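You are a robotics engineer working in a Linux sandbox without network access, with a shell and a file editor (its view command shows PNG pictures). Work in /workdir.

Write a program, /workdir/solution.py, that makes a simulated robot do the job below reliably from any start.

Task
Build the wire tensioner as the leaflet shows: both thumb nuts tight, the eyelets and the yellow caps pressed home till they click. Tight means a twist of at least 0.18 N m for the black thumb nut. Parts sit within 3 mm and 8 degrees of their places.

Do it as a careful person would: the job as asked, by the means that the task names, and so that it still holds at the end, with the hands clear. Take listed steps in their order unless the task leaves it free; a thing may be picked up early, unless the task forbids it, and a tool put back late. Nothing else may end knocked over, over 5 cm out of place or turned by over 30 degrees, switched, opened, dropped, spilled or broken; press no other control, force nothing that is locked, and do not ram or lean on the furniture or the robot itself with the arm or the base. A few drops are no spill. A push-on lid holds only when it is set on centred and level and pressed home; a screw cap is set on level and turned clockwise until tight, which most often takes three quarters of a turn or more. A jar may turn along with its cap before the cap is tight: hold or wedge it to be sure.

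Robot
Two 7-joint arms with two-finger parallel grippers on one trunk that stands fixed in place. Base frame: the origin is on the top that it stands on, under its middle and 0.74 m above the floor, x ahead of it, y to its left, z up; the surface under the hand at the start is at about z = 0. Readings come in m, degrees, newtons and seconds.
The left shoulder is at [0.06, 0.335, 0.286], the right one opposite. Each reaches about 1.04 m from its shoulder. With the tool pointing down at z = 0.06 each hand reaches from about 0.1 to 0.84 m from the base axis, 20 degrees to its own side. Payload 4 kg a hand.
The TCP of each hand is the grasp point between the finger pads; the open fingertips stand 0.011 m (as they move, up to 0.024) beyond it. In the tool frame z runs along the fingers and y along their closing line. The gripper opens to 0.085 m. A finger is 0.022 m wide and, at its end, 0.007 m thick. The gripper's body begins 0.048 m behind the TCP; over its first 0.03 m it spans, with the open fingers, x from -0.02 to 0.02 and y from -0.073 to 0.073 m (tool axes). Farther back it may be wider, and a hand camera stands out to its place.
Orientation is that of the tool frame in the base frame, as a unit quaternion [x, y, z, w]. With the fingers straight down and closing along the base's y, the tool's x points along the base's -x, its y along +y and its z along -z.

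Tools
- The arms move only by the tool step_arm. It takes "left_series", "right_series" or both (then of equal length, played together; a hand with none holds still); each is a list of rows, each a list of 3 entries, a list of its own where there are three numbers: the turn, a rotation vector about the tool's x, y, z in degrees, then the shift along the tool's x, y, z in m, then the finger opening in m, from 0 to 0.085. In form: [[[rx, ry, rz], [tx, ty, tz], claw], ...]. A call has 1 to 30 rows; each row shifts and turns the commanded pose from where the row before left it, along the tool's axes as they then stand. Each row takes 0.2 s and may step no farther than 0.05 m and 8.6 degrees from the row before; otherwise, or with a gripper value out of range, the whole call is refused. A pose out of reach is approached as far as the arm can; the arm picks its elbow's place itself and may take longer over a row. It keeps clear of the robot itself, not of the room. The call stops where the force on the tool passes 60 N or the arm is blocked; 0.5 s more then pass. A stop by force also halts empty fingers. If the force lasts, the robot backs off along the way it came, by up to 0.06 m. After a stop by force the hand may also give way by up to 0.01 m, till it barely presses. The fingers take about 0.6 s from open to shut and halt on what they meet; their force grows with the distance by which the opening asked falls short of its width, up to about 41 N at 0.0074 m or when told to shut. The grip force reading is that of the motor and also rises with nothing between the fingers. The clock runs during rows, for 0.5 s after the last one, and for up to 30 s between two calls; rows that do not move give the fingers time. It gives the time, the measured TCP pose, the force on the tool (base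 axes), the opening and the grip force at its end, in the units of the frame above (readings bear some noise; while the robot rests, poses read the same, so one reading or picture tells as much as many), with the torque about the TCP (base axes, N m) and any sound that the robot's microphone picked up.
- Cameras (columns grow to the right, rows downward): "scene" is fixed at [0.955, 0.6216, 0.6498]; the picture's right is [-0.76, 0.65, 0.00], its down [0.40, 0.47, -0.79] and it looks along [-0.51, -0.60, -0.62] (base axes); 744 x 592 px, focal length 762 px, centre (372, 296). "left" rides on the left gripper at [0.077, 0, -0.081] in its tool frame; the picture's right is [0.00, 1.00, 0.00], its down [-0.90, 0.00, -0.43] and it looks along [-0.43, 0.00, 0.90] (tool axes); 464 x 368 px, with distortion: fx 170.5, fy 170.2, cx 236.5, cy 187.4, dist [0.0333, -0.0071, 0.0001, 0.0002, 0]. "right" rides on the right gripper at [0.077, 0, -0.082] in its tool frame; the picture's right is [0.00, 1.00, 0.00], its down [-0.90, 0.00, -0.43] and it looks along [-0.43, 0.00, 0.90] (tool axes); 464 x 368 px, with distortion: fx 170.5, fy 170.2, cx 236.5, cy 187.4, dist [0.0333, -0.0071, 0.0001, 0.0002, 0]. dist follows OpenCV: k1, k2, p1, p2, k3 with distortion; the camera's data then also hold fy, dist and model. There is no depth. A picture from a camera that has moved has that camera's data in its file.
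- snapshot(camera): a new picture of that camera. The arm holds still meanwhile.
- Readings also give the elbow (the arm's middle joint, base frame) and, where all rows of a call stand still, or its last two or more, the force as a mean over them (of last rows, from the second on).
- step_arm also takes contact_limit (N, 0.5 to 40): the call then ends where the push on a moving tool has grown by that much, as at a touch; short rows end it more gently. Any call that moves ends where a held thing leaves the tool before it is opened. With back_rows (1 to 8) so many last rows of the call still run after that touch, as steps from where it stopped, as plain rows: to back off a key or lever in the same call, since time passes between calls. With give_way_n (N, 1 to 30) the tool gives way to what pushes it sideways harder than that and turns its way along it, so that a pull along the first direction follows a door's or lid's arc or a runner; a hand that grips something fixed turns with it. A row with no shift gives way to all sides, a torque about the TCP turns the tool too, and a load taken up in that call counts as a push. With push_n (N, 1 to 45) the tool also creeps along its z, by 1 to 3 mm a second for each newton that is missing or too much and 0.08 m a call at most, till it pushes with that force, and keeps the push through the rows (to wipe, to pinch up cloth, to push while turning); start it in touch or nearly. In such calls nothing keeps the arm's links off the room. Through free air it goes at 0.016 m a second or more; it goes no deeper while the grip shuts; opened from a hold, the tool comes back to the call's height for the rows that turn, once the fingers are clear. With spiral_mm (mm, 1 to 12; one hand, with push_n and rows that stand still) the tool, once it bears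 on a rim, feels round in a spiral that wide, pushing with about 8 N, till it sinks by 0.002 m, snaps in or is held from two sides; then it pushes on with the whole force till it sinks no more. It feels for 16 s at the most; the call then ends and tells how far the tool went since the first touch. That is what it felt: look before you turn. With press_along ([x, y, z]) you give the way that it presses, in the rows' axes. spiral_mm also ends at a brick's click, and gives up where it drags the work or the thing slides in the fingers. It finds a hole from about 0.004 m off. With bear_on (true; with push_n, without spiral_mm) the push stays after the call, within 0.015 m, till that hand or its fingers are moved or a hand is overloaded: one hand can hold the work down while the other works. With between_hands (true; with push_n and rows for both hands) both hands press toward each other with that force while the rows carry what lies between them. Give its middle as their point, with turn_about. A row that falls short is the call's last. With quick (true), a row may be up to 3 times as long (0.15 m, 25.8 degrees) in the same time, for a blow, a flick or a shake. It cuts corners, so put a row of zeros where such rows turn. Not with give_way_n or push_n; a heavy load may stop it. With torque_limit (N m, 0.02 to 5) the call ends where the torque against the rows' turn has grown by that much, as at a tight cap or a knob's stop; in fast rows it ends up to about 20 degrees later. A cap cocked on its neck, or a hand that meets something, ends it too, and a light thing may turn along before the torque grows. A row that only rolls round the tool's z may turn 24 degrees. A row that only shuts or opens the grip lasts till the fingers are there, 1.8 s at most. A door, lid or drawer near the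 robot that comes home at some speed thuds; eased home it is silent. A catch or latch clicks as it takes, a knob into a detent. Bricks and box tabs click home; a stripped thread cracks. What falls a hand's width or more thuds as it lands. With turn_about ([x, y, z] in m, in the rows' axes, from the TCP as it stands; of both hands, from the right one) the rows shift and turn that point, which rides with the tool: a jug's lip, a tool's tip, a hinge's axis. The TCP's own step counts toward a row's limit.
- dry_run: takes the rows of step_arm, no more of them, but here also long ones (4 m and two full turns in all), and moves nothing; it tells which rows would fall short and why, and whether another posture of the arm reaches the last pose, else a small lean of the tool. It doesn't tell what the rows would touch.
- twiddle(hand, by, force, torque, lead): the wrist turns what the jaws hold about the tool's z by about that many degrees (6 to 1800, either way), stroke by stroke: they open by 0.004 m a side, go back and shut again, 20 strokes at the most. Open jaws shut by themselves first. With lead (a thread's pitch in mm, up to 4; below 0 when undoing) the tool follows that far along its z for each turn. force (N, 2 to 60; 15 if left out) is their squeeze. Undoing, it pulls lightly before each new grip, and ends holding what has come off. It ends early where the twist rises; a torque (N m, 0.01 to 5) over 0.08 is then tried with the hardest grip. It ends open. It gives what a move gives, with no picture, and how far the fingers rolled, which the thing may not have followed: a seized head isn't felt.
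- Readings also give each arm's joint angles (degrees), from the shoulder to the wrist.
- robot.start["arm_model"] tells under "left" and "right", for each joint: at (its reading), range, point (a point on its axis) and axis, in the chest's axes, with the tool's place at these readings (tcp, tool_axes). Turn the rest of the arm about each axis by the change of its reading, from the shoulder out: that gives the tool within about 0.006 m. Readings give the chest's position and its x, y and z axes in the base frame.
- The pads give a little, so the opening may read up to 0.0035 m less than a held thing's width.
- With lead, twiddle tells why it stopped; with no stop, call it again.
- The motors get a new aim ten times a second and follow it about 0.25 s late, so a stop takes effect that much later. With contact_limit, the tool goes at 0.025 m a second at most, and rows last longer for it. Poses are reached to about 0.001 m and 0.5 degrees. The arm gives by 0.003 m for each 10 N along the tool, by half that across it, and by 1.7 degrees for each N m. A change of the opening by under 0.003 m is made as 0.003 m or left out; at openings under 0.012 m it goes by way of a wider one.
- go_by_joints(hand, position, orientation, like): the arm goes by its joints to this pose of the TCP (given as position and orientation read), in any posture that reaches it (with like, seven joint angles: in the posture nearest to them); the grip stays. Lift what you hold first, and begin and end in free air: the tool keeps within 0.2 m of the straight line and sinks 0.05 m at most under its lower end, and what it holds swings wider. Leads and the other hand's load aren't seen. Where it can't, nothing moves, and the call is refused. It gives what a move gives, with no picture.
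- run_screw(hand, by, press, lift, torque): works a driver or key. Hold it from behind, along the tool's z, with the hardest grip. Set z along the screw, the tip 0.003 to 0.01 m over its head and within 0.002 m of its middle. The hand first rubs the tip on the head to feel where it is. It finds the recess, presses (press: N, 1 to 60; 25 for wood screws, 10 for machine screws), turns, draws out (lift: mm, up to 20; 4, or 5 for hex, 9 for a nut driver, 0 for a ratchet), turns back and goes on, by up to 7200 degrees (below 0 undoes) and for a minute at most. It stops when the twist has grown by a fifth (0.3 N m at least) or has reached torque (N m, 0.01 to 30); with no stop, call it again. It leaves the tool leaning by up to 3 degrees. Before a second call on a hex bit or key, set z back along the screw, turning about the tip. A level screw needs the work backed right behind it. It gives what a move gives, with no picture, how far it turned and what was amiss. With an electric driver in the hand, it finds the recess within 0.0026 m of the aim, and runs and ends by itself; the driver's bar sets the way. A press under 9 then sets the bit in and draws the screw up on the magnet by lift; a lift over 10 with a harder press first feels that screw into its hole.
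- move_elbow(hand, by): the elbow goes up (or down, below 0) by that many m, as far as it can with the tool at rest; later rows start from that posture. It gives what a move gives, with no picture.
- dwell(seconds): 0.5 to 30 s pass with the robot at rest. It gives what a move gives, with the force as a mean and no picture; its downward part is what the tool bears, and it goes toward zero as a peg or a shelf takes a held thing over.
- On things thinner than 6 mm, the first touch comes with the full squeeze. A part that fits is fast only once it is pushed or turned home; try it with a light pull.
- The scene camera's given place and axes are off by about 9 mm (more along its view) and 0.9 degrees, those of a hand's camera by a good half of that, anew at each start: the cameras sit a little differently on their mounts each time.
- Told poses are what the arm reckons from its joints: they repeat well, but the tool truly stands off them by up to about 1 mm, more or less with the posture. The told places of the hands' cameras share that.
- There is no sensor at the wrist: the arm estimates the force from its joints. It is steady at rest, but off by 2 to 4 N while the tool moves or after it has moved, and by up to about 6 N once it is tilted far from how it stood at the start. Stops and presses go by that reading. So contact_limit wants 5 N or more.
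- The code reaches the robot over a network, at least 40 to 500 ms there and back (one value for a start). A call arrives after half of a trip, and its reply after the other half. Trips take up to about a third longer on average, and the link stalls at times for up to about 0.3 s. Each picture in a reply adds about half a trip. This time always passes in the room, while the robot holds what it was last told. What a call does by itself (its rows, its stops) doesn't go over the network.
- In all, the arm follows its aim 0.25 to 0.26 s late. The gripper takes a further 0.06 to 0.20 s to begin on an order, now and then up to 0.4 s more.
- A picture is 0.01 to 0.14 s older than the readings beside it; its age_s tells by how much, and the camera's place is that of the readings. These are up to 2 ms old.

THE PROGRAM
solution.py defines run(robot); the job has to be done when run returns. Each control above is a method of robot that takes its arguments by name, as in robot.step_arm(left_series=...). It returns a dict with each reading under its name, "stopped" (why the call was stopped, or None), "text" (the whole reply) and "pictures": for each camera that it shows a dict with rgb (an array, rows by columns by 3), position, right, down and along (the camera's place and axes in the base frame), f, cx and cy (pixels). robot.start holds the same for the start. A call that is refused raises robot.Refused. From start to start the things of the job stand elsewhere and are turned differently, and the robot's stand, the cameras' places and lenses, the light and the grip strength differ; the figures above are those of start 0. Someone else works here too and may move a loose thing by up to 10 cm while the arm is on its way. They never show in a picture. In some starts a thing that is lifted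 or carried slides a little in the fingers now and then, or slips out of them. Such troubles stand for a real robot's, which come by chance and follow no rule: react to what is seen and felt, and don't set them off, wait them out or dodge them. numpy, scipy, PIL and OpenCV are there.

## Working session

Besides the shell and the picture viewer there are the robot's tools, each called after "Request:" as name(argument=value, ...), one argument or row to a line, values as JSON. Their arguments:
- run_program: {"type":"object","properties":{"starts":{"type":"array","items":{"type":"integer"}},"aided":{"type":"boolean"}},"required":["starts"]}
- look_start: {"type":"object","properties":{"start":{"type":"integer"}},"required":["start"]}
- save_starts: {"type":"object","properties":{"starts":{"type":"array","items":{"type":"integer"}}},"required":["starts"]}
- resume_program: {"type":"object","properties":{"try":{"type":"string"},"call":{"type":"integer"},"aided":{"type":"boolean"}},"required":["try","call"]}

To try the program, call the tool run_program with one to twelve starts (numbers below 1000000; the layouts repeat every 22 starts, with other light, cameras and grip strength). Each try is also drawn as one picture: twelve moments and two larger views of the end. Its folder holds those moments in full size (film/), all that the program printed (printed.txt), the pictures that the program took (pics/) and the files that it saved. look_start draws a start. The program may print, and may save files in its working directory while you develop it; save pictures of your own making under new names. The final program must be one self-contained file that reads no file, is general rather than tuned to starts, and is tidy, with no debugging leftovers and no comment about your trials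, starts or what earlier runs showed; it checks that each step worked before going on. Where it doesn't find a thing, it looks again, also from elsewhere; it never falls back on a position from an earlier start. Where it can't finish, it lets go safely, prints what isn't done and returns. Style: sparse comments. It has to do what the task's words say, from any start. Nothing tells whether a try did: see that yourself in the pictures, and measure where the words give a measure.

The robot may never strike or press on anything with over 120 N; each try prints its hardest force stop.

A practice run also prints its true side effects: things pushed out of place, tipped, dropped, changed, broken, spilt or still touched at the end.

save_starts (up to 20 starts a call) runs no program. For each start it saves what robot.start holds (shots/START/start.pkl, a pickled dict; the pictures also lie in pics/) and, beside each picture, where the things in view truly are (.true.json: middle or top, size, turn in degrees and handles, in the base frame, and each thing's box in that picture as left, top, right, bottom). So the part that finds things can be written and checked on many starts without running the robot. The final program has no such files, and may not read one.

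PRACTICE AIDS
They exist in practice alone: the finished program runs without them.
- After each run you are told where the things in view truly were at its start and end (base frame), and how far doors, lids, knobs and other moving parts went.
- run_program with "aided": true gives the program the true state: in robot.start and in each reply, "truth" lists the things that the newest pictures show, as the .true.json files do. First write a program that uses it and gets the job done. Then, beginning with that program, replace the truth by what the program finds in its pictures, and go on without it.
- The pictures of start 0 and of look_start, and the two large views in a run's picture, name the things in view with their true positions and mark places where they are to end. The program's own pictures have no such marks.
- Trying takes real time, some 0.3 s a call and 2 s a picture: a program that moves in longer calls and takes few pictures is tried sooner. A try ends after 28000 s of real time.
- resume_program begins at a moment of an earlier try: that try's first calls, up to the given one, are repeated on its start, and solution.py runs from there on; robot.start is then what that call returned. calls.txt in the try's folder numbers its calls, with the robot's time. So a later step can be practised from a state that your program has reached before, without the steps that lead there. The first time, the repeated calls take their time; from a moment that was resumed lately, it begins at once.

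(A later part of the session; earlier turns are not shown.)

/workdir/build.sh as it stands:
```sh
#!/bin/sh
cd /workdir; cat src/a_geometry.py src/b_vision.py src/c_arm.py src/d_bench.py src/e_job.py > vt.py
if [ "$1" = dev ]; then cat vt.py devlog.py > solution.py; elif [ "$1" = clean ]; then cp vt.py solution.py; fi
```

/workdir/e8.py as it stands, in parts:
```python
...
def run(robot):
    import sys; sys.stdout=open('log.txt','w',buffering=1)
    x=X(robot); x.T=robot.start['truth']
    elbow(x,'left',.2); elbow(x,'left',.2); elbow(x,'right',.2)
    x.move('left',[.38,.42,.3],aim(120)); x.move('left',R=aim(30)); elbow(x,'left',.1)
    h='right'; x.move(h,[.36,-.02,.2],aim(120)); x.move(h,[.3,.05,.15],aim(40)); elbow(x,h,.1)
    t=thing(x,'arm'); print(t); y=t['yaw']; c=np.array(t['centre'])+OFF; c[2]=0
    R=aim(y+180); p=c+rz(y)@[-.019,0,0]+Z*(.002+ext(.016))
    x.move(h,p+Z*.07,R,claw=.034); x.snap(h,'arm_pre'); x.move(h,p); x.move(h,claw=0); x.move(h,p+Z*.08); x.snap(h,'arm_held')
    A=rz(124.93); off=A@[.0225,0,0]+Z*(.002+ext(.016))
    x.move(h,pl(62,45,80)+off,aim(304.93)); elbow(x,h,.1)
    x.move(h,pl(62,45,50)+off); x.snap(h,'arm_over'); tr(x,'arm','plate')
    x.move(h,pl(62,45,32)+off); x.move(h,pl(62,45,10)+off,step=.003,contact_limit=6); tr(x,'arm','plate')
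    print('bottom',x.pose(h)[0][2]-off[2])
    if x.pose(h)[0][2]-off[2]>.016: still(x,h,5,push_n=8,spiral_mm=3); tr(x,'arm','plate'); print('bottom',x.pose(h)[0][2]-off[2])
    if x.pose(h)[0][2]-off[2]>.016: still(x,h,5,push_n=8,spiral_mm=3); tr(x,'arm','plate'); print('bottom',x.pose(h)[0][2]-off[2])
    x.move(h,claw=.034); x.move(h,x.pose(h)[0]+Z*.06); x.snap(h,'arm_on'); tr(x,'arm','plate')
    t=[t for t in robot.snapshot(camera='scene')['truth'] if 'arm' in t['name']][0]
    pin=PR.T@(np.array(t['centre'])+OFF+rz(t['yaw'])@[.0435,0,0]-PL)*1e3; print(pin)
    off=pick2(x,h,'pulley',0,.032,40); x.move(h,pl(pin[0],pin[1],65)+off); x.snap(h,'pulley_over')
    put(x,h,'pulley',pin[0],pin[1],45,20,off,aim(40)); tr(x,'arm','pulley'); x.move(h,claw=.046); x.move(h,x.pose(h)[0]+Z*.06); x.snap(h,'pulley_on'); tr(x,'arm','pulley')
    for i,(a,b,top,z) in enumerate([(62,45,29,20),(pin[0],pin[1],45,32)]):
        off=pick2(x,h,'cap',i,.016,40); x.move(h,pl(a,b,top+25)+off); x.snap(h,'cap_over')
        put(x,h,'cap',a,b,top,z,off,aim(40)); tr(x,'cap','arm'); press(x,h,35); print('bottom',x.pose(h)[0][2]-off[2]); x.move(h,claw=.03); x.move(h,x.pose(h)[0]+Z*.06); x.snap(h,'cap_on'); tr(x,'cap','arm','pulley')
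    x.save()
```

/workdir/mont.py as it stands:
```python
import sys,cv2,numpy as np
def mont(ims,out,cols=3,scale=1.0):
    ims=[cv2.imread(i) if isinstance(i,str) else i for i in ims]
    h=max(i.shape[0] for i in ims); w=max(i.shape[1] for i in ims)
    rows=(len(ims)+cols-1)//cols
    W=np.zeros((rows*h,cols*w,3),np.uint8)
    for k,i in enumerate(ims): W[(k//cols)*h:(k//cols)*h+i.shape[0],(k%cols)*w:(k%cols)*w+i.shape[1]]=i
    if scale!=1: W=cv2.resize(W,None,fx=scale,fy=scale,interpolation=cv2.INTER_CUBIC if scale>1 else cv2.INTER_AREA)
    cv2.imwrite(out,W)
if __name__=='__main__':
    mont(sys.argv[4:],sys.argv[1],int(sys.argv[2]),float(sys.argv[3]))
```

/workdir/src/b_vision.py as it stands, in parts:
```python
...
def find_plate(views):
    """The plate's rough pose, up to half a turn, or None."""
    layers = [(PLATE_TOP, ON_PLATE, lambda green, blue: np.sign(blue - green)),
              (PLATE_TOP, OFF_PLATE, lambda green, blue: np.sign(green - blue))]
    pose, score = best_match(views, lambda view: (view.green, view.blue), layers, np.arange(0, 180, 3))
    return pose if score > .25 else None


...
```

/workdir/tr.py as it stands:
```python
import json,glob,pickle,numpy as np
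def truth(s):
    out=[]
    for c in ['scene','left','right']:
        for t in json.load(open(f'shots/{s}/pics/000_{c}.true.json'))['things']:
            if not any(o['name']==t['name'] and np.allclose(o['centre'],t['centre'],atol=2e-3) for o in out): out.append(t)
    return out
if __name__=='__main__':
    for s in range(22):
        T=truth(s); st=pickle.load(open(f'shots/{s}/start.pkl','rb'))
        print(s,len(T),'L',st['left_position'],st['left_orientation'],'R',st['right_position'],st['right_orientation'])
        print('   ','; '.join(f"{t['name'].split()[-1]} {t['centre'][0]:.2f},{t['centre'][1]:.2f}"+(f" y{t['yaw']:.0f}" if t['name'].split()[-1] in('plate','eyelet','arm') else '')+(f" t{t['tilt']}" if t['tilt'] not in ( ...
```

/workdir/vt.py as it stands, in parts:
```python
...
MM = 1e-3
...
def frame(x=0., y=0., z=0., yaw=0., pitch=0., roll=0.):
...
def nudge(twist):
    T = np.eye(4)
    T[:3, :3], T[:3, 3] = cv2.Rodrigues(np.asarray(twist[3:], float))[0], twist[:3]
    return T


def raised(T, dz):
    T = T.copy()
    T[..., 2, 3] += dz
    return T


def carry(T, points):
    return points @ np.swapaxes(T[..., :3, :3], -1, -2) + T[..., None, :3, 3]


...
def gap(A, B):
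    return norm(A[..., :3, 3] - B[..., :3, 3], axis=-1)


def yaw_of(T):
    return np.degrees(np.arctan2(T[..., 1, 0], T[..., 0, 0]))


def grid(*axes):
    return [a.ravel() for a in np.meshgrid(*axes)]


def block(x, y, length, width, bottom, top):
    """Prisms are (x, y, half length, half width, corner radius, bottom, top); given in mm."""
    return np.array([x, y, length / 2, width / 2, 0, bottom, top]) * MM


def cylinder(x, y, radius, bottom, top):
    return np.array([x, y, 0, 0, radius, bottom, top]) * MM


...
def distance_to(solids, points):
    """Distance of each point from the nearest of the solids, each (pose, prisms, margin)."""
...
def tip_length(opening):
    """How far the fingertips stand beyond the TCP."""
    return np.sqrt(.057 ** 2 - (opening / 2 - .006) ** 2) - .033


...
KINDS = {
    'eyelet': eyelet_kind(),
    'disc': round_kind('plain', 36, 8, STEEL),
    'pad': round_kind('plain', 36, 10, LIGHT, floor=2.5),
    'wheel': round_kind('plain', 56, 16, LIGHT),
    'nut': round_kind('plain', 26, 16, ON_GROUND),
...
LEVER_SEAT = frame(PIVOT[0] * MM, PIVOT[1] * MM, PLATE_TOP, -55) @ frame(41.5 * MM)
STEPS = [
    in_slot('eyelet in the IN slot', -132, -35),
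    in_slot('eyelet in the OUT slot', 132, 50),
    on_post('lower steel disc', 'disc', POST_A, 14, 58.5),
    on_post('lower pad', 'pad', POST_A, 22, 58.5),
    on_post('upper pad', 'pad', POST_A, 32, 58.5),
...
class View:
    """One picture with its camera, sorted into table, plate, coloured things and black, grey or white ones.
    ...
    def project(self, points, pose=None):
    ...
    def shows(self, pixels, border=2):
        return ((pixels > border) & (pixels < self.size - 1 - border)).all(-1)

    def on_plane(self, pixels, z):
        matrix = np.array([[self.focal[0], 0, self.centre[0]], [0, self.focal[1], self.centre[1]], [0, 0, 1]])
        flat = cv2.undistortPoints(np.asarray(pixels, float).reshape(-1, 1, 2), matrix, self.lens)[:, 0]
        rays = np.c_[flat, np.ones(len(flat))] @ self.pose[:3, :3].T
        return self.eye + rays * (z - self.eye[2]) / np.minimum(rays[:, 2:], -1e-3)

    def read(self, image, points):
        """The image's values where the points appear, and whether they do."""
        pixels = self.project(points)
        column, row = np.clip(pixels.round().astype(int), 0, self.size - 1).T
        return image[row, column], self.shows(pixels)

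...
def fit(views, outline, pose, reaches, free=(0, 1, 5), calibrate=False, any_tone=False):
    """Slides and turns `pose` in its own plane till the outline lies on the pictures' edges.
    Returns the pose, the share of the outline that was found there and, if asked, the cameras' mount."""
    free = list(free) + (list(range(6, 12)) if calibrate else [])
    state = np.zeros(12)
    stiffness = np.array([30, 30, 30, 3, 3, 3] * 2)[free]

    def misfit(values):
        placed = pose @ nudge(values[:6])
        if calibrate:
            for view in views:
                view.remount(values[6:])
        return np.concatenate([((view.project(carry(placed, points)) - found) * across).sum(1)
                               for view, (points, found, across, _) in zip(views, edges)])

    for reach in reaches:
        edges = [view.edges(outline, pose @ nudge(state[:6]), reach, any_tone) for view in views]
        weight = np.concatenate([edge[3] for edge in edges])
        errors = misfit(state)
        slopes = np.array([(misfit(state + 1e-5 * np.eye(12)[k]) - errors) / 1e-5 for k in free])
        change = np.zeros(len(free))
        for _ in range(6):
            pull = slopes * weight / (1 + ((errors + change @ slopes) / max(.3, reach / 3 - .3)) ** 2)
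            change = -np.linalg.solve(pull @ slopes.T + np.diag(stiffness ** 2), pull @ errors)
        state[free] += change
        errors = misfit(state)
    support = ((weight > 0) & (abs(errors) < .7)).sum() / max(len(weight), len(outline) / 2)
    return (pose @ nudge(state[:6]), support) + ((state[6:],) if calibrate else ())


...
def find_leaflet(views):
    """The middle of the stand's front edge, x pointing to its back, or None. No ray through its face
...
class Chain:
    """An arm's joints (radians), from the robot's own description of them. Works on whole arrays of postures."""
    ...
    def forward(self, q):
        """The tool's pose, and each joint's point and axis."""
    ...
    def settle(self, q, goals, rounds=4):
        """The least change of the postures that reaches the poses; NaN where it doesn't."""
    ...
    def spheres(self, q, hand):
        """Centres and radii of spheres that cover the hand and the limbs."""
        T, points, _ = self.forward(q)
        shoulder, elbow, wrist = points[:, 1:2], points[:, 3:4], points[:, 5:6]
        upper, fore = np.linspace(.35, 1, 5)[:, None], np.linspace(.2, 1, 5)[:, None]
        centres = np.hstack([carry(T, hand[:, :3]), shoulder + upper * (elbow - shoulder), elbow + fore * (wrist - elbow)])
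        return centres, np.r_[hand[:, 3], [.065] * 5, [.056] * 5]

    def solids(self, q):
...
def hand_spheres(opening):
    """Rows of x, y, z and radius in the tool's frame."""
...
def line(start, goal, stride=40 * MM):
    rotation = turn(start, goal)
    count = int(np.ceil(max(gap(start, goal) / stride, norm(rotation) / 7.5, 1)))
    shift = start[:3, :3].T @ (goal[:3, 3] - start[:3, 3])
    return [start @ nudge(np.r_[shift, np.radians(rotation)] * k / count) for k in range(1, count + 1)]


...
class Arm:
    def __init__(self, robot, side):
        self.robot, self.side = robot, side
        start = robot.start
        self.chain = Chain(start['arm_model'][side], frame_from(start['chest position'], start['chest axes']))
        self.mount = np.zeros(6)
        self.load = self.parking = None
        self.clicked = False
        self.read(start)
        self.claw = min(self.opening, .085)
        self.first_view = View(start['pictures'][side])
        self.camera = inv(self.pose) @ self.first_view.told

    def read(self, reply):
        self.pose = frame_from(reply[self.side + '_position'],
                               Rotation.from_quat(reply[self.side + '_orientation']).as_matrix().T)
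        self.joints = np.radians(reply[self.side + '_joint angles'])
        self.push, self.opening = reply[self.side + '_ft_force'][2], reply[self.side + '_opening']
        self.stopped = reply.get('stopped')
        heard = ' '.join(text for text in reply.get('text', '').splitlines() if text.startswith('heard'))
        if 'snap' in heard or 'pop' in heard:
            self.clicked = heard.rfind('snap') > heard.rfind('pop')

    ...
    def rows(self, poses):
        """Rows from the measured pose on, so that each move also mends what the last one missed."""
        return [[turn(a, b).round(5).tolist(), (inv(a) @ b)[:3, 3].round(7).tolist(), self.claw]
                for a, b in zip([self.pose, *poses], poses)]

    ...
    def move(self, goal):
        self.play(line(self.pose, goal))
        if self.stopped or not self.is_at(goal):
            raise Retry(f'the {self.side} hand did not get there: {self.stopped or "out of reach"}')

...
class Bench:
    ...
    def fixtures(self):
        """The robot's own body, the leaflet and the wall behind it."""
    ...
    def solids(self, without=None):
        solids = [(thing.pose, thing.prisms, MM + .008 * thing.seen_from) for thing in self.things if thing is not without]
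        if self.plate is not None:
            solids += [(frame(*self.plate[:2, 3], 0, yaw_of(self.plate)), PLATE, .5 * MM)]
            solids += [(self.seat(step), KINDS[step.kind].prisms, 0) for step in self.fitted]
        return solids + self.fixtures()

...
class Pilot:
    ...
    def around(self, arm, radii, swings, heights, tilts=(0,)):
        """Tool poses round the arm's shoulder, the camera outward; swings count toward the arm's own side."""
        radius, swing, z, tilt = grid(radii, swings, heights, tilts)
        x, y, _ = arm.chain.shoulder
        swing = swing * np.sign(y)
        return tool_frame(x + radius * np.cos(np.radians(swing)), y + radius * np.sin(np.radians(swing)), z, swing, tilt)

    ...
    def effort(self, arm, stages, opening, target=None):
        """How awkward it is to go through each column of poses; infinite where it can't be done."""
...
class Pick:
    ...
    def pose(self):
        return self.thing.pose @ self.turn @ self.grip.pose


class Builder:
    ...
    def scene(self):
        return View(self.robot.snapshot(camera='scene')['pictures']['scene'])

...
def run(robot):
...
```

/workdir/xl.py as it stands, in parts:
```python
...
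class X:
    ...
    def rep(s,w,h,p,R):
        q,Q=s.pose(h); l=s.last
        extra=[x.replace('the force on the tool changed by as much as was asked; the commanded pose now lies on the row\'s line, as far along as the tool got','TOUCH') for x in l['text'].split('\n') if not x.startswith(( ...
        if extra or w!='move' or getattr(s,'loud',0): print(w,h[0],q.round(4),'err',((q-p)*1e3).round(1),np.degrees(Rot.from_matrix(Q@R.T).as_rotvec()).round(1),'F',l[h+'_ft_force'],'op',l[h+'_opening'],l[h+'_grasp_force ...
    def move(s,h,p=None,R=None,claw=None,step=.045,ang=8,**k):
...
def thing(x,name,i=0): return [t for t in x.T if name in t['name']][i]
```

```bash
cd /workdir; wc -l src/*; cat > fake.py <<'EOF'
"""A rough local stand-in for the robot, to shake out the logic."""
import pickle,sys,time,json,importlib
import numpy as np, cv2
from numpy.linalg import inv,norm
from scipy.spatial.transform import Rotation
import vt
from vt import frame,carry,raised,nudge,block,cylinder,MM,KINDS,STEPS,Chain,View,distance_to,gap,turn
from tr import truth
COL={'eyelet':(215,35,35),'disc':(165,168,170),'pad':(245,245,240),'wheel':(190,190,190),'nut':(48,48,50),'lever':(240,130,40),'pulley':(245,160,190),'cap':(245,210,40)}
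class Obj:
    def __init__(s,kind,pose): s.kind,s.pose,s.step,s.home,s.turned=kind,pose,None,False,0
    def parts(s):
        K=KINDS[s.kind]; out=[(p,COL[s.kind]) for p in K.prisms]
        if s.kind=='eyelet': out+=[(cylinder(-10,0,7,0,13),(240,240,240))]
        if s.kind=='lever': out+=[(cylinder(-41.5,0,3.5,9,10.05),(60,35,15)),(cylinder(-11.5,0,3.2,7,8.05),(60,35,15))]; out[3]=(out[3][0],(150,150,150))
        if K.is_round and s.kind!='cap': out+=[(cylinder(0,0,3.5,1,K.height*1e3+.05),(60,60,60))]
        return out
def cast(o,d,p):
    x,y,a,b,r,z0,z1=p; o=o-(x,y,0)
    with np.errstate(all='ignore'):
        t0,t1=(z0-o[2])/d[...,2],(z1-o[2])/d[...,2]; lo,hi=np.minimum(t0,t1),np.maximum(t0,t1); top=lo.copy()
        if r:
            A=d[...,0]**2+d[...,1]**2; B=o[0]*d[...,0]+o[1]*d[...,1]; D=np.sqrt(B*B-A*(o[0]**2+o[1]**2-r*r))
            lo=np.maximum(lo,(-B-D)/A); hi=np.minimum(hi,(-B+D)/A)
        else:
            for k,h in((0,a),(1,b)):
                t0,t1=(-h-o[k])/d[...,k],(h-o[k])/d[...,k]; lo=np.maximum(lo,np.minimum(t0,t1)); hi=np.minimum(hi,np.maximum(t0,t1))
        return np.where((lo<hi)&(lo>0),lo,np.inf),lo==top
class Fake:
    class Refused(Exception): pass
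    def __init__(s,n,trouble=0,seed=0):
        s.rng=np.random.default_rng(n+1000*seed); s.trouble=trouble; s.start=st=pickle.load(open(f'shots/{n}/start.pkl','rb')); s.t=0; s.calls=0; s.pics=0; s.bad=[]; s.text=[]
        T=truth(n); s.objs=[]
        s.leaflet=vt.find_leaflet([View(p) for p in st['pictures'].values()])
        for t in T:
            k=t['name'].split()[-1].replace('arm','lever'); P=frame(*t['centre'][:2],0,t['yaw'])
            if k=='plate': s.plate=P
            elif k!='leaflet': s.objs.append(Obj(k,P))
        for k in KINDS:
            while sum(o.kind==k for o in s.objs)<sum(p.kind==k for p in STEPS): s.objs.append(Obj(k,s.freeplace(s.plate[:3,3],.3)))
        s.ch={h:Chain(st['arm_model'][h],frame(*st['chest position'])) for h in('left','right')}
        s.q={h:np.radians(st[h+'_joint angles']) for h in s.ch}; s.cmd={h:s.tool(h) for h in s.ch}; s.open={h:.085 for h in s.ch}; s.held={h:None for h in s.ch}; s.f={h:0. for h in s.ch}
        s.cam={h:inv(s.tool(h))@View(st['pictures'][h]).told for h in s.ch}; s.err={h:np.r_[s.rng.normal(0,.002,3),s.rng.normal(0,.004,3)] for h in s.ch}; s.rays={}
    def freeplace(s,c,r,skip=None):
        b=vt.Bench(); b.leaflet=s.leaflet
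        while True:
            p=c*(1,1,0)+np.r_[s.rng.uniform(-r,r,2),0]
            if distance_to([(o.pose,KINDS[o.kind].prisms,0) for o in s.objs if o is not skip]+[(s.plate,vt.PLATE,0)]+b.fixtures(),p)>.055 and p[0]>.05: return frame(*p,s.rng.uniform(0,360))
            r*=1.01
    def tool(s,h): return s.ch[h].forward(s.q[h][None])[0][0]
    def reply(s,stopped=None,**k):
        s.calls+=1; r=dict(stopped=stopped,text='\n'.join(s.text),time=s.t,pictures={}); s.text=[]
        for h in s.ch:
            T=s.tool(h); r.update({h+'_position':T[:3,3].round(4).tolist(),h+'_orientation':Rotation.from_matrix(T[:3,:3]).as_quat().round(3).tolist(),h+'_joint angles':np.degrees(s.q[h]).round(1).tolist(),h+'_ft_force':[0,0,s.f[h]],h+'_opening':s.open[h],h+'_grasp_force':0})
        r.update(k); return r
    def scenery(s):
        L=s.leaflet; face=L@frame(pitch=-55)
        out=[(s.plate,p,(25,60,150) if i==0 else (150,150,150)) for i,p in enumerate(vt.PLATE)]+[(s.plate,p+(0,0,0,0,0,-1e-4,5e-5),(235,235,235)) for p in vt.LABELS]
        out+=[(face,block(161.5,0,323,420,-2,0),(235,235,230))]+[(face,block(x,y,30,60,-1,.1),(90,130,210)) for x in(45,135,225) for y in(-155,-52,52,155)]
        b=vt.Bench(); b.leaflet=L
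        out+=[(P,p,(170,170,170)) for P,ps,_ in vt.ROBOT+b.fixtures()[-1:] for p in ps]
        out+=[(o.pose,p,c) for o in s.objs for p,c in o.parts()]
        for h in s.ch:
            T=s.tool(h); w=s.open[h]*500; e=vt.tip_length(s.open[h])*1e3
            out+=[(T,block(0,y*(w+3.5),22,7,e-38,e),(40,40,40)) for y in(-1,1)]+[(T,block(0,y*(w+12),24,14,-80,e-8),(40,40,40)) for y in(-1,1)]+[(T,block(0,0,40,130,-130,-48),(40,40,40)),(T,cylinder(0,0,46,-330,-130),(220,220,220))]
            out+=[(P,ps[0]*(1,1,1,1,.8,1,1),(220,220,220)) for P,ps,_ in s.ch[h].solids(s.q[h])[1:]]
        return out
    def snapshot(s,camera):
        s.pics+=1; s.t+=.4; p=dict(s.start['pictures'][camera]); v=View(p); H,W=v.image.shape[:2]; S=2 if camera!='scene' else 1
        if camera!='scene':
            told=s.tool(camera)@s.cam[camera]; p.update(position=told[:3,3],right=told[:3,0],down=told[:3,1],along=told[:3,2]); v.pose=told@nudge(s.err[camera])
        if camera not in s.rays:
            u,w=np.meshgrid((np.arange(W*S)+.5)/S-.5,(np.arange(H*S)+.5)/S-.5); K=np.array([[v.focal[0],0,v.centre[0]],[0,v.focal[1],v.centre[1]],[0,0,1]])
            f=cv2.undistortPoints(np.stack([u,w],-1).reshape(-1,1,2),K,v.lens).reshape(H*S,W*S,2); s.rays[camera]=np.dstack([f,np.ones((H*S,W*S))]).astype(np.float32)
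        R=s.rays[camera]; dz=R@v.pose[2,:3].astype(np.float32)
        depth=np.where(dz<-1e-3,-v.pose[2,3]/np.minimum(dz,-1e-3),1e3).astype(np.float32); im=np.empty((H*S,W*S,3),np.float32); im[:]=(60,145,100)
        for P,pr,c in s.scenery():
            x,y,a,b,r,z0,z1=pr; n=2 if max(a,b,z1-z0)<.04 else 7
            pts=carry(P,np.c_[tuple(vt.grid(np.linspace(x-a-r,x+a+r,n),np.linspace(y-b-r,y+b+r,n),np.linspace(z0,z1,n)))]); px=v.project(pts); ok=px[:,0]>-9e3
            if not ok.any(): continue
            lo,hi=((px.min(0)-4)*S).astype(int).clip(0),((px.max(0)+4)*S).astype(int).clip(0)
            if not ok.all():
                if not v.shows(px,-60).any(): continue
                lo,hi=(0,0),(W*S,H*S)
            sl=np.s_[lo[1]:hi[1],lo[0]:hi[0]]; M=(inv(P)@v.pose).astype(np.float32)
            if not depth[sl].size: continue
            t,top=cast(M[:3,3].astype(float),R[sl]@M[:3,:3].T,pr); hit=t<depth[sl]; depth[sl][hit]=t[hit]; im[sl][hit]=np.where(top[hit,None],1,.8)*c
        im=cv2.GaussianBlur(cv2.resize(im,(W,H),interpolation=cv2.INTER_AREA),(0,0),.5)+s.rng.normal(0,2,(H,W,3)); p['rgb']=im.clip(0,255).astype(np.uint8); s.last=p['rgb']
        return s.reply(pictures={camera:p})
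    def seat(s,st): return s.plate@(vt.LEVER_SEAT@st.seat if st.on_lever else st.seat)
    def support(s,o,P):
        """lowest allowed shift down for the held part, and the step it is on"""
        if o.step: return (P[2,3]-s.seat(o.step)[2,3]-(0 if o.home else o.step.rest)),o.step,0
        for st in STEPS:
            S=s.seat(st)
            if st.kind==o.kind and not any(b.step is st for b in s.objs) and norm(S[:2,3]-P[:2,3])<.01 and abs(S[2,2]-abs(P[2,2]))<.1:
                e=norm(S[:2,3]-P[:2,3]); h=P[2,3]-S[2,3]; s.miss=S[:3,3]-P[:3,3]
                return (h-st.rest,st,e) if e<.0007 or h<st.entry-.001 else (h-st.entry,None,e)
        return P[2,3]-(.013 if P[2,2]<-.9 else 0),None,0
    def track(s,h,q,a,b):
        for T in vt.line(a,b,.02):
            for _ in range(3):
                C,pts,ax=s.ch[h].forward(q[None]); e=np.r_[T[:3,3]-C[0,:3,3],Rotation.from_matrix(T[:3,:3]@C[0,:3,:3].T).as_rotvec()]; J=np.c_[np.cross(ax[0],C[0,:3,3]-pts[0]),ax[0]]
                q=np.clip(q+(J@np.linalg.solve(J.T@J+1e-5*np.eye(6),e)).clip(-.3,.3),*s.ch[h].limits)
        return q
    def row(s,T,r): return T@nudge(np.r_[r[1],np.radians(r[0])])
    def dry_run(s,**k):
        (h,rows),=[(n[:-7],v) for n,v in k.items()]; assert len(rows)<=30; q,T=s.q[h],s.cmd[h]
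        for r in rows:
            N=s.row(T,r); q=s.track(h,q,T,N); T=N
            if gap(s.ch[h].forward(q[None])[0][0],T)>.003: return dict(text='would fall short')
        return dict(text='every row is in reach')
    def check(s,h):
        b=vt.Bench(); b.leaflet=s.leaflet; o='left' if h=='right' else 'right'; c,r=s.ch[h].spheres(s.q[h][None],vt.hand_spheres(s.open[h])); T=s.tool(h)
        groups={'fix':b.fixtures(),'arm':s.ch[o].solids(s.q[o]),'plate':[(s.plate,vt.PLATE,0)],'thing':[(x.pose,KINDS[x.kind].prisms,0) for x in s.objs if not(s.held[h] and s.held[h][0] is x) and gap(x.pose,T)<.2 and not (x.step and s.open[h]<.002)]}
        for n,g in groups.items():
            d=(distance_to([(P,p,0) for P,p,_ in g],c)-r).min()
            if d<-.002: s.bad.append((round(s.t),h,n,round(float(d)*1e3)))
    def claw(s,h,w):
        T=s.tool(h)
        if s.held[h]:
            o=s.held[h][0]
            if w>s.open[h]:
                s.held[h]=None; s.open[h]=w; d,st,e=s.support(o,o.pose)
                if st and d<.003: o.step=st; o.pose=raised(s.seat(st),0 if o.home or not st.rest else st.rest)
                else:
                    if d>.003 or e: s.bad.append((round(s.t),'dropped',o.kind,round(d*1e3)))
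                    o.pose=frame(*o.pose[:2,3],0,vt.yaw_of(o.pose))
            return
        if w<s.open[h]-.002:
            e=vt.tip_length(.02); x,z,y=np.meshgrid(np.linspace(-.011,.011,9),np.linspace(e-.03,e,21),np.linspace(-s.open[h]/2,s.open[h]/2,171),indexing='ij'); pts=np.stack([x,y,z],-1)
            for o in s.objs:
                if gap(o.pose,T)<.09 and not o.step:
                    ins=distance_to([(inv(T)@o.pose,KINDS[o.kind].prisms,0)],pts)<0
                    if ins.any():
                        a,b=y[ins].min(),y[ins].max(); G=inv(T)@o.pose; G[1,3]-=(a+b)/2; s.held[h]=[o,G]; s.open[h]=.025 if o.kind=='pad' else b-a; o.pose=T@G; return
        s.open[h]=w
    def step_arm(s,contact_limit=None,push_n=None,spiral_mm=None,press_along=None,**k):
        (h,rows),=[(n[:-7],v) for n,v in k.items()]; stopped=None
        if not 1<=len(rows)<=30 or any(norm(r[0])>8.6 or norm(r[1])>.05 or not 0<=r[2]<=.085 for r in rows): raise Exception('bad rows '+str(rows))
        if s.trouble and len(rows)>6 and not s.held[h] and not contact_limit and s.rng.random()<.03*s.trouble:
            o=s.rng.choice([o for o in s.objs if not o.step]+[None])
            if o: o.pose=s.freeplace(o.pose[:3,3],.08,o); print('   * moved',o.kind)
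        if spiral_mm:
            s.t+=10; d,st,e=s.support(s.held[h][0],s.held[h][0].pose); print('   * spiral',round(e*1e3,1))
            if e<.004: N=s.cmd[h].copy(); N[:3,3]+=s.miss*(1,1,0)-(0,0,.002); rows=[[[0,0,0],(inv(s.cmd[h])@N)[:3,3],rows[0][2]]]
        for r in rows:
            s.t+=.2; s.claw(h,r[2]); N=s.cmd[h]=s.row(s.cmd[h],r); s.f[h]=0.; o=s.held[h] and s.held[h][0]; d=1
            if o: d,st,e=s.support(o,N@s.held[h][1])
            elif s.open[h]<.002:
                for x in s.objs:
                    tip=carry(N,np.array([[0,0,.0237]]))[0]; top=x.pose[2,3]+(.02 if x.kind=='eyelet' else .014)
                    if x.step and x.kind in('cap','eyelet') and norm(tip[:2]-x.pose[:2,3])<.012: o,st,d=x,x.step,tip[2]-top
            if d<0:
                s.f[h]=-d/.0003
                if st and o.kind in('cap','eyelet') and not o.home and s.f[h]>25 and not contact_limit and (not s.held[h] or s.rng.random()>.2*s.trouble):
                    o.home,o.step=True,st; s.text.append('heard: snap'); d+=st.rest; o.pose=s.seat(st); s.f[h]=-d/.0003
                N=raised(N,-d)
                if contact_limit or s.f[h]>60: stopped='touch'; s.cmd[h]=N; s.f[h]=0.
            s.q[h]=s.track(h,s.q[h],s.tool(h),N); T=s.tool(h)
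            if gap(T,N)>.003: s.text.append('out of reach'); s.cmd[h]=T; s.bad.append((round(s.t),h,'short')); break
            if s.held[h]:
                o=s.held[h][0]; o.pose=T@s.held[h][1]
                if s.trouble and len(rows)>6 and not contact_limit:
                    x=s.rng.random()
                    if x<.004*s.trouble: s.held[h][1]=frame(.002,0,.001)@s.held[h][1]; print('   * slid',o.kind)
                    elif x<.008*s.trouble: o.pose=s.freeplace(o.pose[:3,3],.05,o); s.held[h]=None; s.open[h]=0.; stopped='the held thing left the tool'; print('   * dropped',o.kind)
            s.check(h)
            if stopped: break
        s.t+=.7; return s.reply(stopped)
    def move_elbow(s,hand,by):
        s.t+=2; ch=s.ch[hand]; T=s.tool(hand); q=s.q[hand]
        while abs(q[2])>.4:
            n=ch.settle((q-np.eye(7)[2]*.05*np.sign(q[2]))[None],T)[0]
            if not (abs(n)<ch.limits[1]).all() or abs(n[2])>abs(q[2])-1e-3: break
            q=n
        s.q[hand]=q; return s.reply()
    def go_by_joints(s,hand,position,orientation,like):
        s.t+=8; s.q[hand]=np.radians(like); s.cmd[hand]=s.tool(hand); return s.reply()
    def twiddle(s,hand,by,lead,torque):
        T=s.tool(hand); o=min((o for o in s.objs if o.kind=='nut'),key=lambda o:gap(o.pose,T)); n=min(by,2160-o.turned); o.turned+=n; s.t+=12+n/15
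        if norm(o.pose[:2,3]-T[:2,3])>.002: s.bad.append('twiddle off')
        o.pose=raised(o.pose,-n/360e3); o.home=o.turned>=2160; s.cmd[hand]=raised(T,-n/360e3); s.q[hand]=s.track(hand,s.q[hand],T,s.cmd[hand]); s.open[hand]=.0385
        return s.reply('the twist at the wrist rose to the torque asked for' if n<by else None)
if __name__=='__main__':
    import os
    trouble=float(os.environ.get('TROUBLE',0))
    if os.environ.get('LOG'): exec(open('devlog.py').read().replace("open('log.txt','w',buffering=1)","sys.stdout"),vt.__dict__)
    for n in map(int,sys.argv[1:]):
        t0=time.time(); F=Fake(n,trouble); print('== start',n,flush=True)
        vt.run(F)
        print('   RESULT',n,'ok' if all(o.step and (o.home or not o.step.rest) for o in F.objs) else 'FAILED','t',round(F.t),'calls',F.calls,'pics',F.pics,'cpu',round(time.time()-t0),F.bad[:6],flush=True)
EOF
cat > devlog.py <<'EOF'


# ---- development log
import sys, time, functools, os, pickle, traceback
_log = open('log.txt','w',buffering=1)
_state = {'t': 0, 'n': 0, 't0': time.time(), 'views': [], 'truth': None}
_print = print
def L(*a): _print(f"[{_state['n']} {_state['t']:.0f}s]", *a, file=_log)
def print(*a): L('!!', *a); _log is sys.stdout or _print(f"[{_state['t']:.0f}]", *a)
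def P(T): return f"({T[0,3]*1e3:.1f},{T[1,3]*1e3:.1f},{T[2,3]*1e3:.1f} y{yaw_of(T):.1f})"
def TP(T): return f"({T[0,3]*1e3:.0f},{T[1,3]*1e3:.0f},{T[2,3]*1e3:.0f} h{yaw_of(T):.0f} t{np.degrees(np.arcsin(T[2,0])):.0f})"
def wrap(cls, name, before=None, after=None):
    f = getattr(cls, name)
    @functools.wraps(f)
    def g(*a, **k):
        if before: before(*a, **k)
        r = f(*a, **k)
        if after: after(r, *a, **k)
        return r
    setattr(cls, name, g)
def _call(r, arm, control, **k):
    _state['t'] = r['time']; _state['n'] += 1
    if r.get('truth'): _state['truth'] = r['truth']
    extra = [x[:150] for x in r['text'].split('\n') if x and not x.startswith(('left_', 'right_', 'time', 'chest', 'left joints', 'right joints'))]
    if control == 'snapshot':
        p = dict(r['pictures'][arm.side]); p['rgb'] = cv2.imencode('.png', p['rgb'])[1]
        if _log is not sys.stdout:
            with open('views.pkl', 'ab') as f: pickle.dump(dict(n=_state['n'], side=arm.side, picture=p, mount=arm.mount, pose=arm.pose, load=arm.load and (arm.load.kind, arm.load.pose), truth=r.get('truth'), where=[s.name for s in traceback.extract_stack()[-12:] if s.name != 'g']), f)
    elif extra or control != 'step_arm' or len(k) > 1 or abs(arm.push) > 8:
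        L('   ', control, {a: b for a, b in k.items() if a in ('contact_limit', 'push_n', 'by')}, P(arm.pose), 'F', r[arm.side + '_ft_force'], 'op', arm.opening, 'q', np.degrees(arm.joints).round().astype(int).tolist() if control != 'step_arm' or any('reach' in e for e in extra) else '', [e.replace('the force on the tool changed by as much as was asked', 'TOUCH').split('; the comm')[0] for e in extra])
wrap(Arm, 'call', after=_call)
wrap(Arm, 'allows', after=lambda r, arm, poses: r or L('    dry run refused', TP(poses[-1]), arm.robot.dry_run(**{arm.side + '_series': arm.rows(poses[::-(len(poses) // 31 + 1)][::-1])})['text'][:260]))
wrap(Pilot, 'fly', after=lambda r, s, arm, stops: L('  flew', arm.side, TP(arm.pose), np.degrees(arm.joints).round().astype(int).tolist()))
wrap(Builder, 'attempt', before=lambda s, step: L('STEP', step.name, 'real', round(time.time() - _state['t0'])))
wrap(Builder, 'choose_pick', after=lambda p, s, step: L('  pick', p.arm.side, p.thing.kind, P(p.thing.pose), TP(p.pose), 'direct' if p.direct else 'aside', f'e{p.effort:.1f} s{p.thing.support:.2f} w{p.thing.whiteness:.2f}'))
wrap(Builder, 'take', after=lambda r, s, p: L('  took', P(p.thing.pose), f's{p.thing.support:.2f} op {p.arm.opening*1e3:.1f}', 'in hand', ((p.arm.load.pose - inv(p.grip.pose))[:3, 3] * 1e3).round(1)))
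wrap(Builder, 'sight_load', after=lambda r, s, arm, v: L(f'    load shift {r[0]*1e3:.2f} s{r[1]:.2f}'))
wrap(Builder, 'height_on_seat', after=lambda r, s, step, v: L('    height', r and round(r * 1e3, 1)))
wrap(Builder, 'follow_plate', after=lambda r, s, arm: L('    plate', P(s.bench.plate), 'lever', P(inv(LEVER_SEAT) @ s.bench.lever) if s.bench.lever is not LEVER_SEAT else ''))
wrap(Builder, 'locate_plate', after=lambda r, s, arm, *a, **k: L('  located', len(r), P(s.bench.plate), (arm.mount[:3] * 1e3).round(1), np.degrees(arm.mount[3:]).round(2)))
wrap(Builder, 'get_bearings', after=lambda r, s: L('BEARINGS', s.bench.leaflet is not None and P(s.bench.leaflet), '; '.join(f'{t.kind or t.colour} {t.pose[0,3]*1e3:.0f},{t.pose[1,3]*1e3:.0f}' for t in s.bench.things)))
wrap(Builder, 'set_aside', after=lambda r, s, arm, step: L('  aside', TP(arm.pose)))
wrap(Arm, 'let_go', before=lambda arm: L('    let go, part at', P(arm.pose @ arm.load.pose)))
EOF
./build.sh; LOG=1 timeout 500 python fake.py 0 2>&1 | cut -c1-200 | head -70
```

```text
  281 src/a_geometry.py
  264 src/b_vision.py
  245 src/c_arm.py
  112 src/d_bench.py
  558 src/e_job.py
 1460 total
== start 0
[1 2s]     move_elbow {'by': 0.2} (421.0,-184.3,265.5 y180.0) F [0, 0, 0.0] op 0.085 q [4, 15, -23, 98, 6, 68, 152] []
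[1 2s] !! the plate is not to be seen
[1 2s] !! the plate is not to be seen
[1 2s] !! the plate is not to be seen
[3 11s]   flew left (273,588,249 h50 t-0) [-30, 7, 24, 110, -3, 63, 5]
[3 11s] !! not done: eyelet in the IN slot, eyelet in the OUT slot, lower steel disc, lower pad, upper pad, upper steel disc, tension wheel, thumb nut over the discs, thumb nut over the wheel, dancer 
   RESULT 0 FAILED t 11 calls 6 pics 3 cpu 29 []
```

```bash
cd /workdir; cat > t1.py <<'EOF'
from fake import *
from mont import mont
F=Fake(0); ims=[]
for c in('scene','left'):
    t=time.time(); F.snapshot(c); print(time.time()-t); ims.append(F.last[...,::-1].copy())
mont(ims,'v/a.png',2,1.)
B=vt.Builder(F); B.bench.leaflet=F.leaflet; print(F.leaflet.round(2))
arm=B.arms[0]
poses = B.pilot.around(arm, [.3, .42, .54, .66], np.arange(-100, 61, 20), [.16, .26], [-15, 0, 25])
print(B.pilot.effort(arm, poses[None], .085).round(1))
views=[B.scene()]+[a.first_view for a in B.arms]
print(vt.find_plate(views), vt.find_plate(views[1:]))
EOF
python t1.py
```

```text
0.1515810489654541
0.1976301670074463
[[-0.01  1.    0.    0.55]
 [-1.   -0.01  0.   -0.17]
 [ 0.    0.    1.    0.  ]
 [ 0.    0.    0.    1.  ]]
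[inf inf inf inf inf inf 0.5 inf inf 0.7 0.9 inf inf 0.4 0.8 1.6 0.5 0.4
 inf inf inf inf inf inf 0.3 0.6 inf 0.5 0.5 1.4 0.3 0.2 1.4 0.5 0.3 0.6
 inf 0.2 0.7 inf 0.4 0.2 inf inf inf inf inf inf 0.2 0.5 inf 0.4 0.4 1.3
 0.2 0.1 1.3 0.4 0.2 0.5 0.4 0.1 0.6 0.8 0.3 0.2 inf inf inf inf 1.3 0.1
 0.2 0.4 inf 0.3 0.4 1.3 0.2 0.1 1.3 0.4 0.2 0.4 0.4 0.1 0.5 0.8 0.3 0.1
 inf 0.4 0.2 inf 1.2 0.1 0.2 0.4 inf 0.3 0.4 1.2 0.2 0.1 1.3 0.4 0.2 0.4
 0.4 0.1 0.5 0.8 0.2 0.1 inf 0.4 0.2 inf 1.3 0.  0.2 0.4 inf 0.3 0.3 1.2
 0.2 0.1 1.3 0.4 0.2 0.4 0.4 0.1 0.5 0.8 0.3 0.1 inf 0.4 0.2 inf 1.3 0.
 0.2 0.4 inf 0.3 0.3 1.2 0.2 0.1 1.2 0.4 0.2 0.4 0.4 0.1 0.5 0.9 0.3 0.1
 inf 0.4 0.1 inf 1.4 0.  0.2 0.4 inf 0.3 0.3 1.2 0.2 0.1 1.2 0.4 0.2 0.4
 0.4 0.1 0.5 0.9 0.3 0.1 inf 0.5 0.2 inf 1.5 0.1 0.2 0.4 inf 0.4 0.4 1.2
 0.2 0.1 1.3 0.4 0.2 0.4 0.5 0.1 0.5 0.9 0.3 0.1 inf 0.5 0.2 inf 1.6 0.1]
[[-0.98768834 -0.15643447  0.          0.464     ]
 [ 0.15643447 -0.98768834  0.          0.108     ]
 [ 0.          0.          1.          0.        ]
 [ 0.          0.          0.          1.        ]] [[-0.9781476  -0.20791169  0.          0.464     ]
 [ 0.20791169 -0.9781476   0.          0.108     ]
 [ 0.          0.          1.          0.        ]
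 [ 0.          0.          0.          1.        ]]
```

View /workdir/v/a.png

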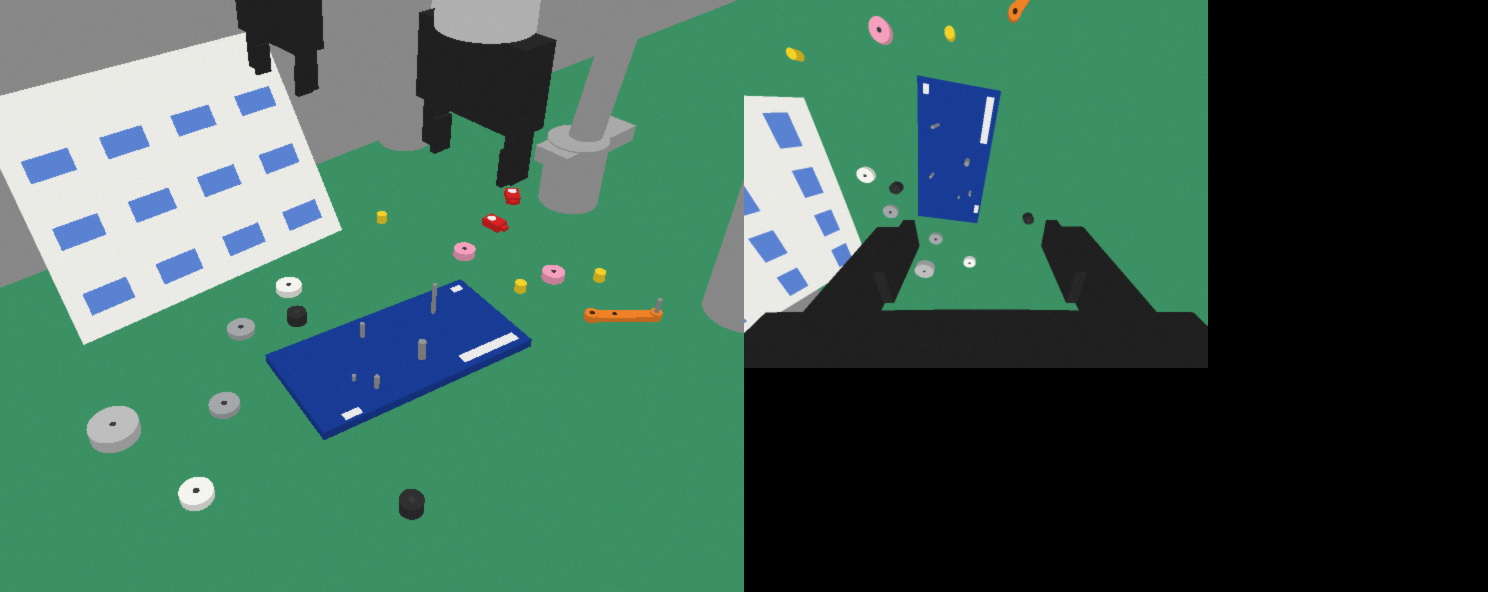

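```bash
cd /workdir; cat > t2.py <<'EOF'
import pickle
from vt import *; from mont import mont
ims=[]
for n in range(22):
    st=pickle.load(open(f'shots/{n}/start.pkl','rb')); V=[View(p) for p in st['pictures'].values()]; Lf=find_leaflet(V)
    W=frame(*Lf[:3,3],90*round(yaw_of(Lf)/90)); out=[]
    for v in V:
        g=cv2.erode(v.green.astype(np.uint8),np.ones((5,5),np.uint8)); nn,lab,stt,_=cv2.connectedComponentsWithStats(g)
        g=np.isin(lab,[i for i in range(1,nn) if stt[i,4]>300])
        px=np.argwhere(g)[::7,::-1]; p=carry(inv(W),v.on_plane(px,0)); p=p[(abs(p[:,1])<.7)&(abs(p[:,0])<1)]
        out.append(round(np.percentile(p[:,0],99.9)*1e3))
    print(n,(Lf[:2,3]*1e3).round(),round(yaw_of(Lf)),out)
    if n in(0,2,7,10,16,19): ims.append(st['pictures']['scene']['rgb'][...,::-1])
mont(ims,'v/a.png',3,.7)
EOF
python t2.py
```

```text
0 [ 552. -171.] -91 [287, 284, 190]
1 [534. 172.] 0 [237, 266, 280]
2 [592. 248.] 86 [191, 166, 191]
3 [569. -84.] 2 [249, 247, 221]
4 [ 598. -107.] -5 [231, 249, 208]
5 [ 578. -164.] 2 [212, 226, 218]
6 [562. 116.] 1 [233, 213, 259]
7 [ 560. -225.] -93 [208, 234, 160]
8 [541. 196.] 0 [215, 206, 210]
9 [546. 132.] -5 [207, 209, 208]
10 [576. 244.] 89 [172, 162, 210]
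11 [ 455. -284.] -100 [202, 163, 148]
12 [502.  92.] 3 [205, 199, 242]
13 [579. -36.] -3 [228, 220, 217]
14 [496. 256.] 90 [177, 164, 185]
15 [425. 108.] 0 [210, 224, 220]
16 [ 520. -236.] -88 [209, 221, 147]
17 [512. 216.] 90 [215, 244, 243]
18 [616.  52.] 11 [229, 177, 187]
19 [520. 230.] 88 [205, 8, 196]
20 [544. 241.] 92 [223, 183, 210]
21 [569.  -4.] -2 [252, 242, 238]
```

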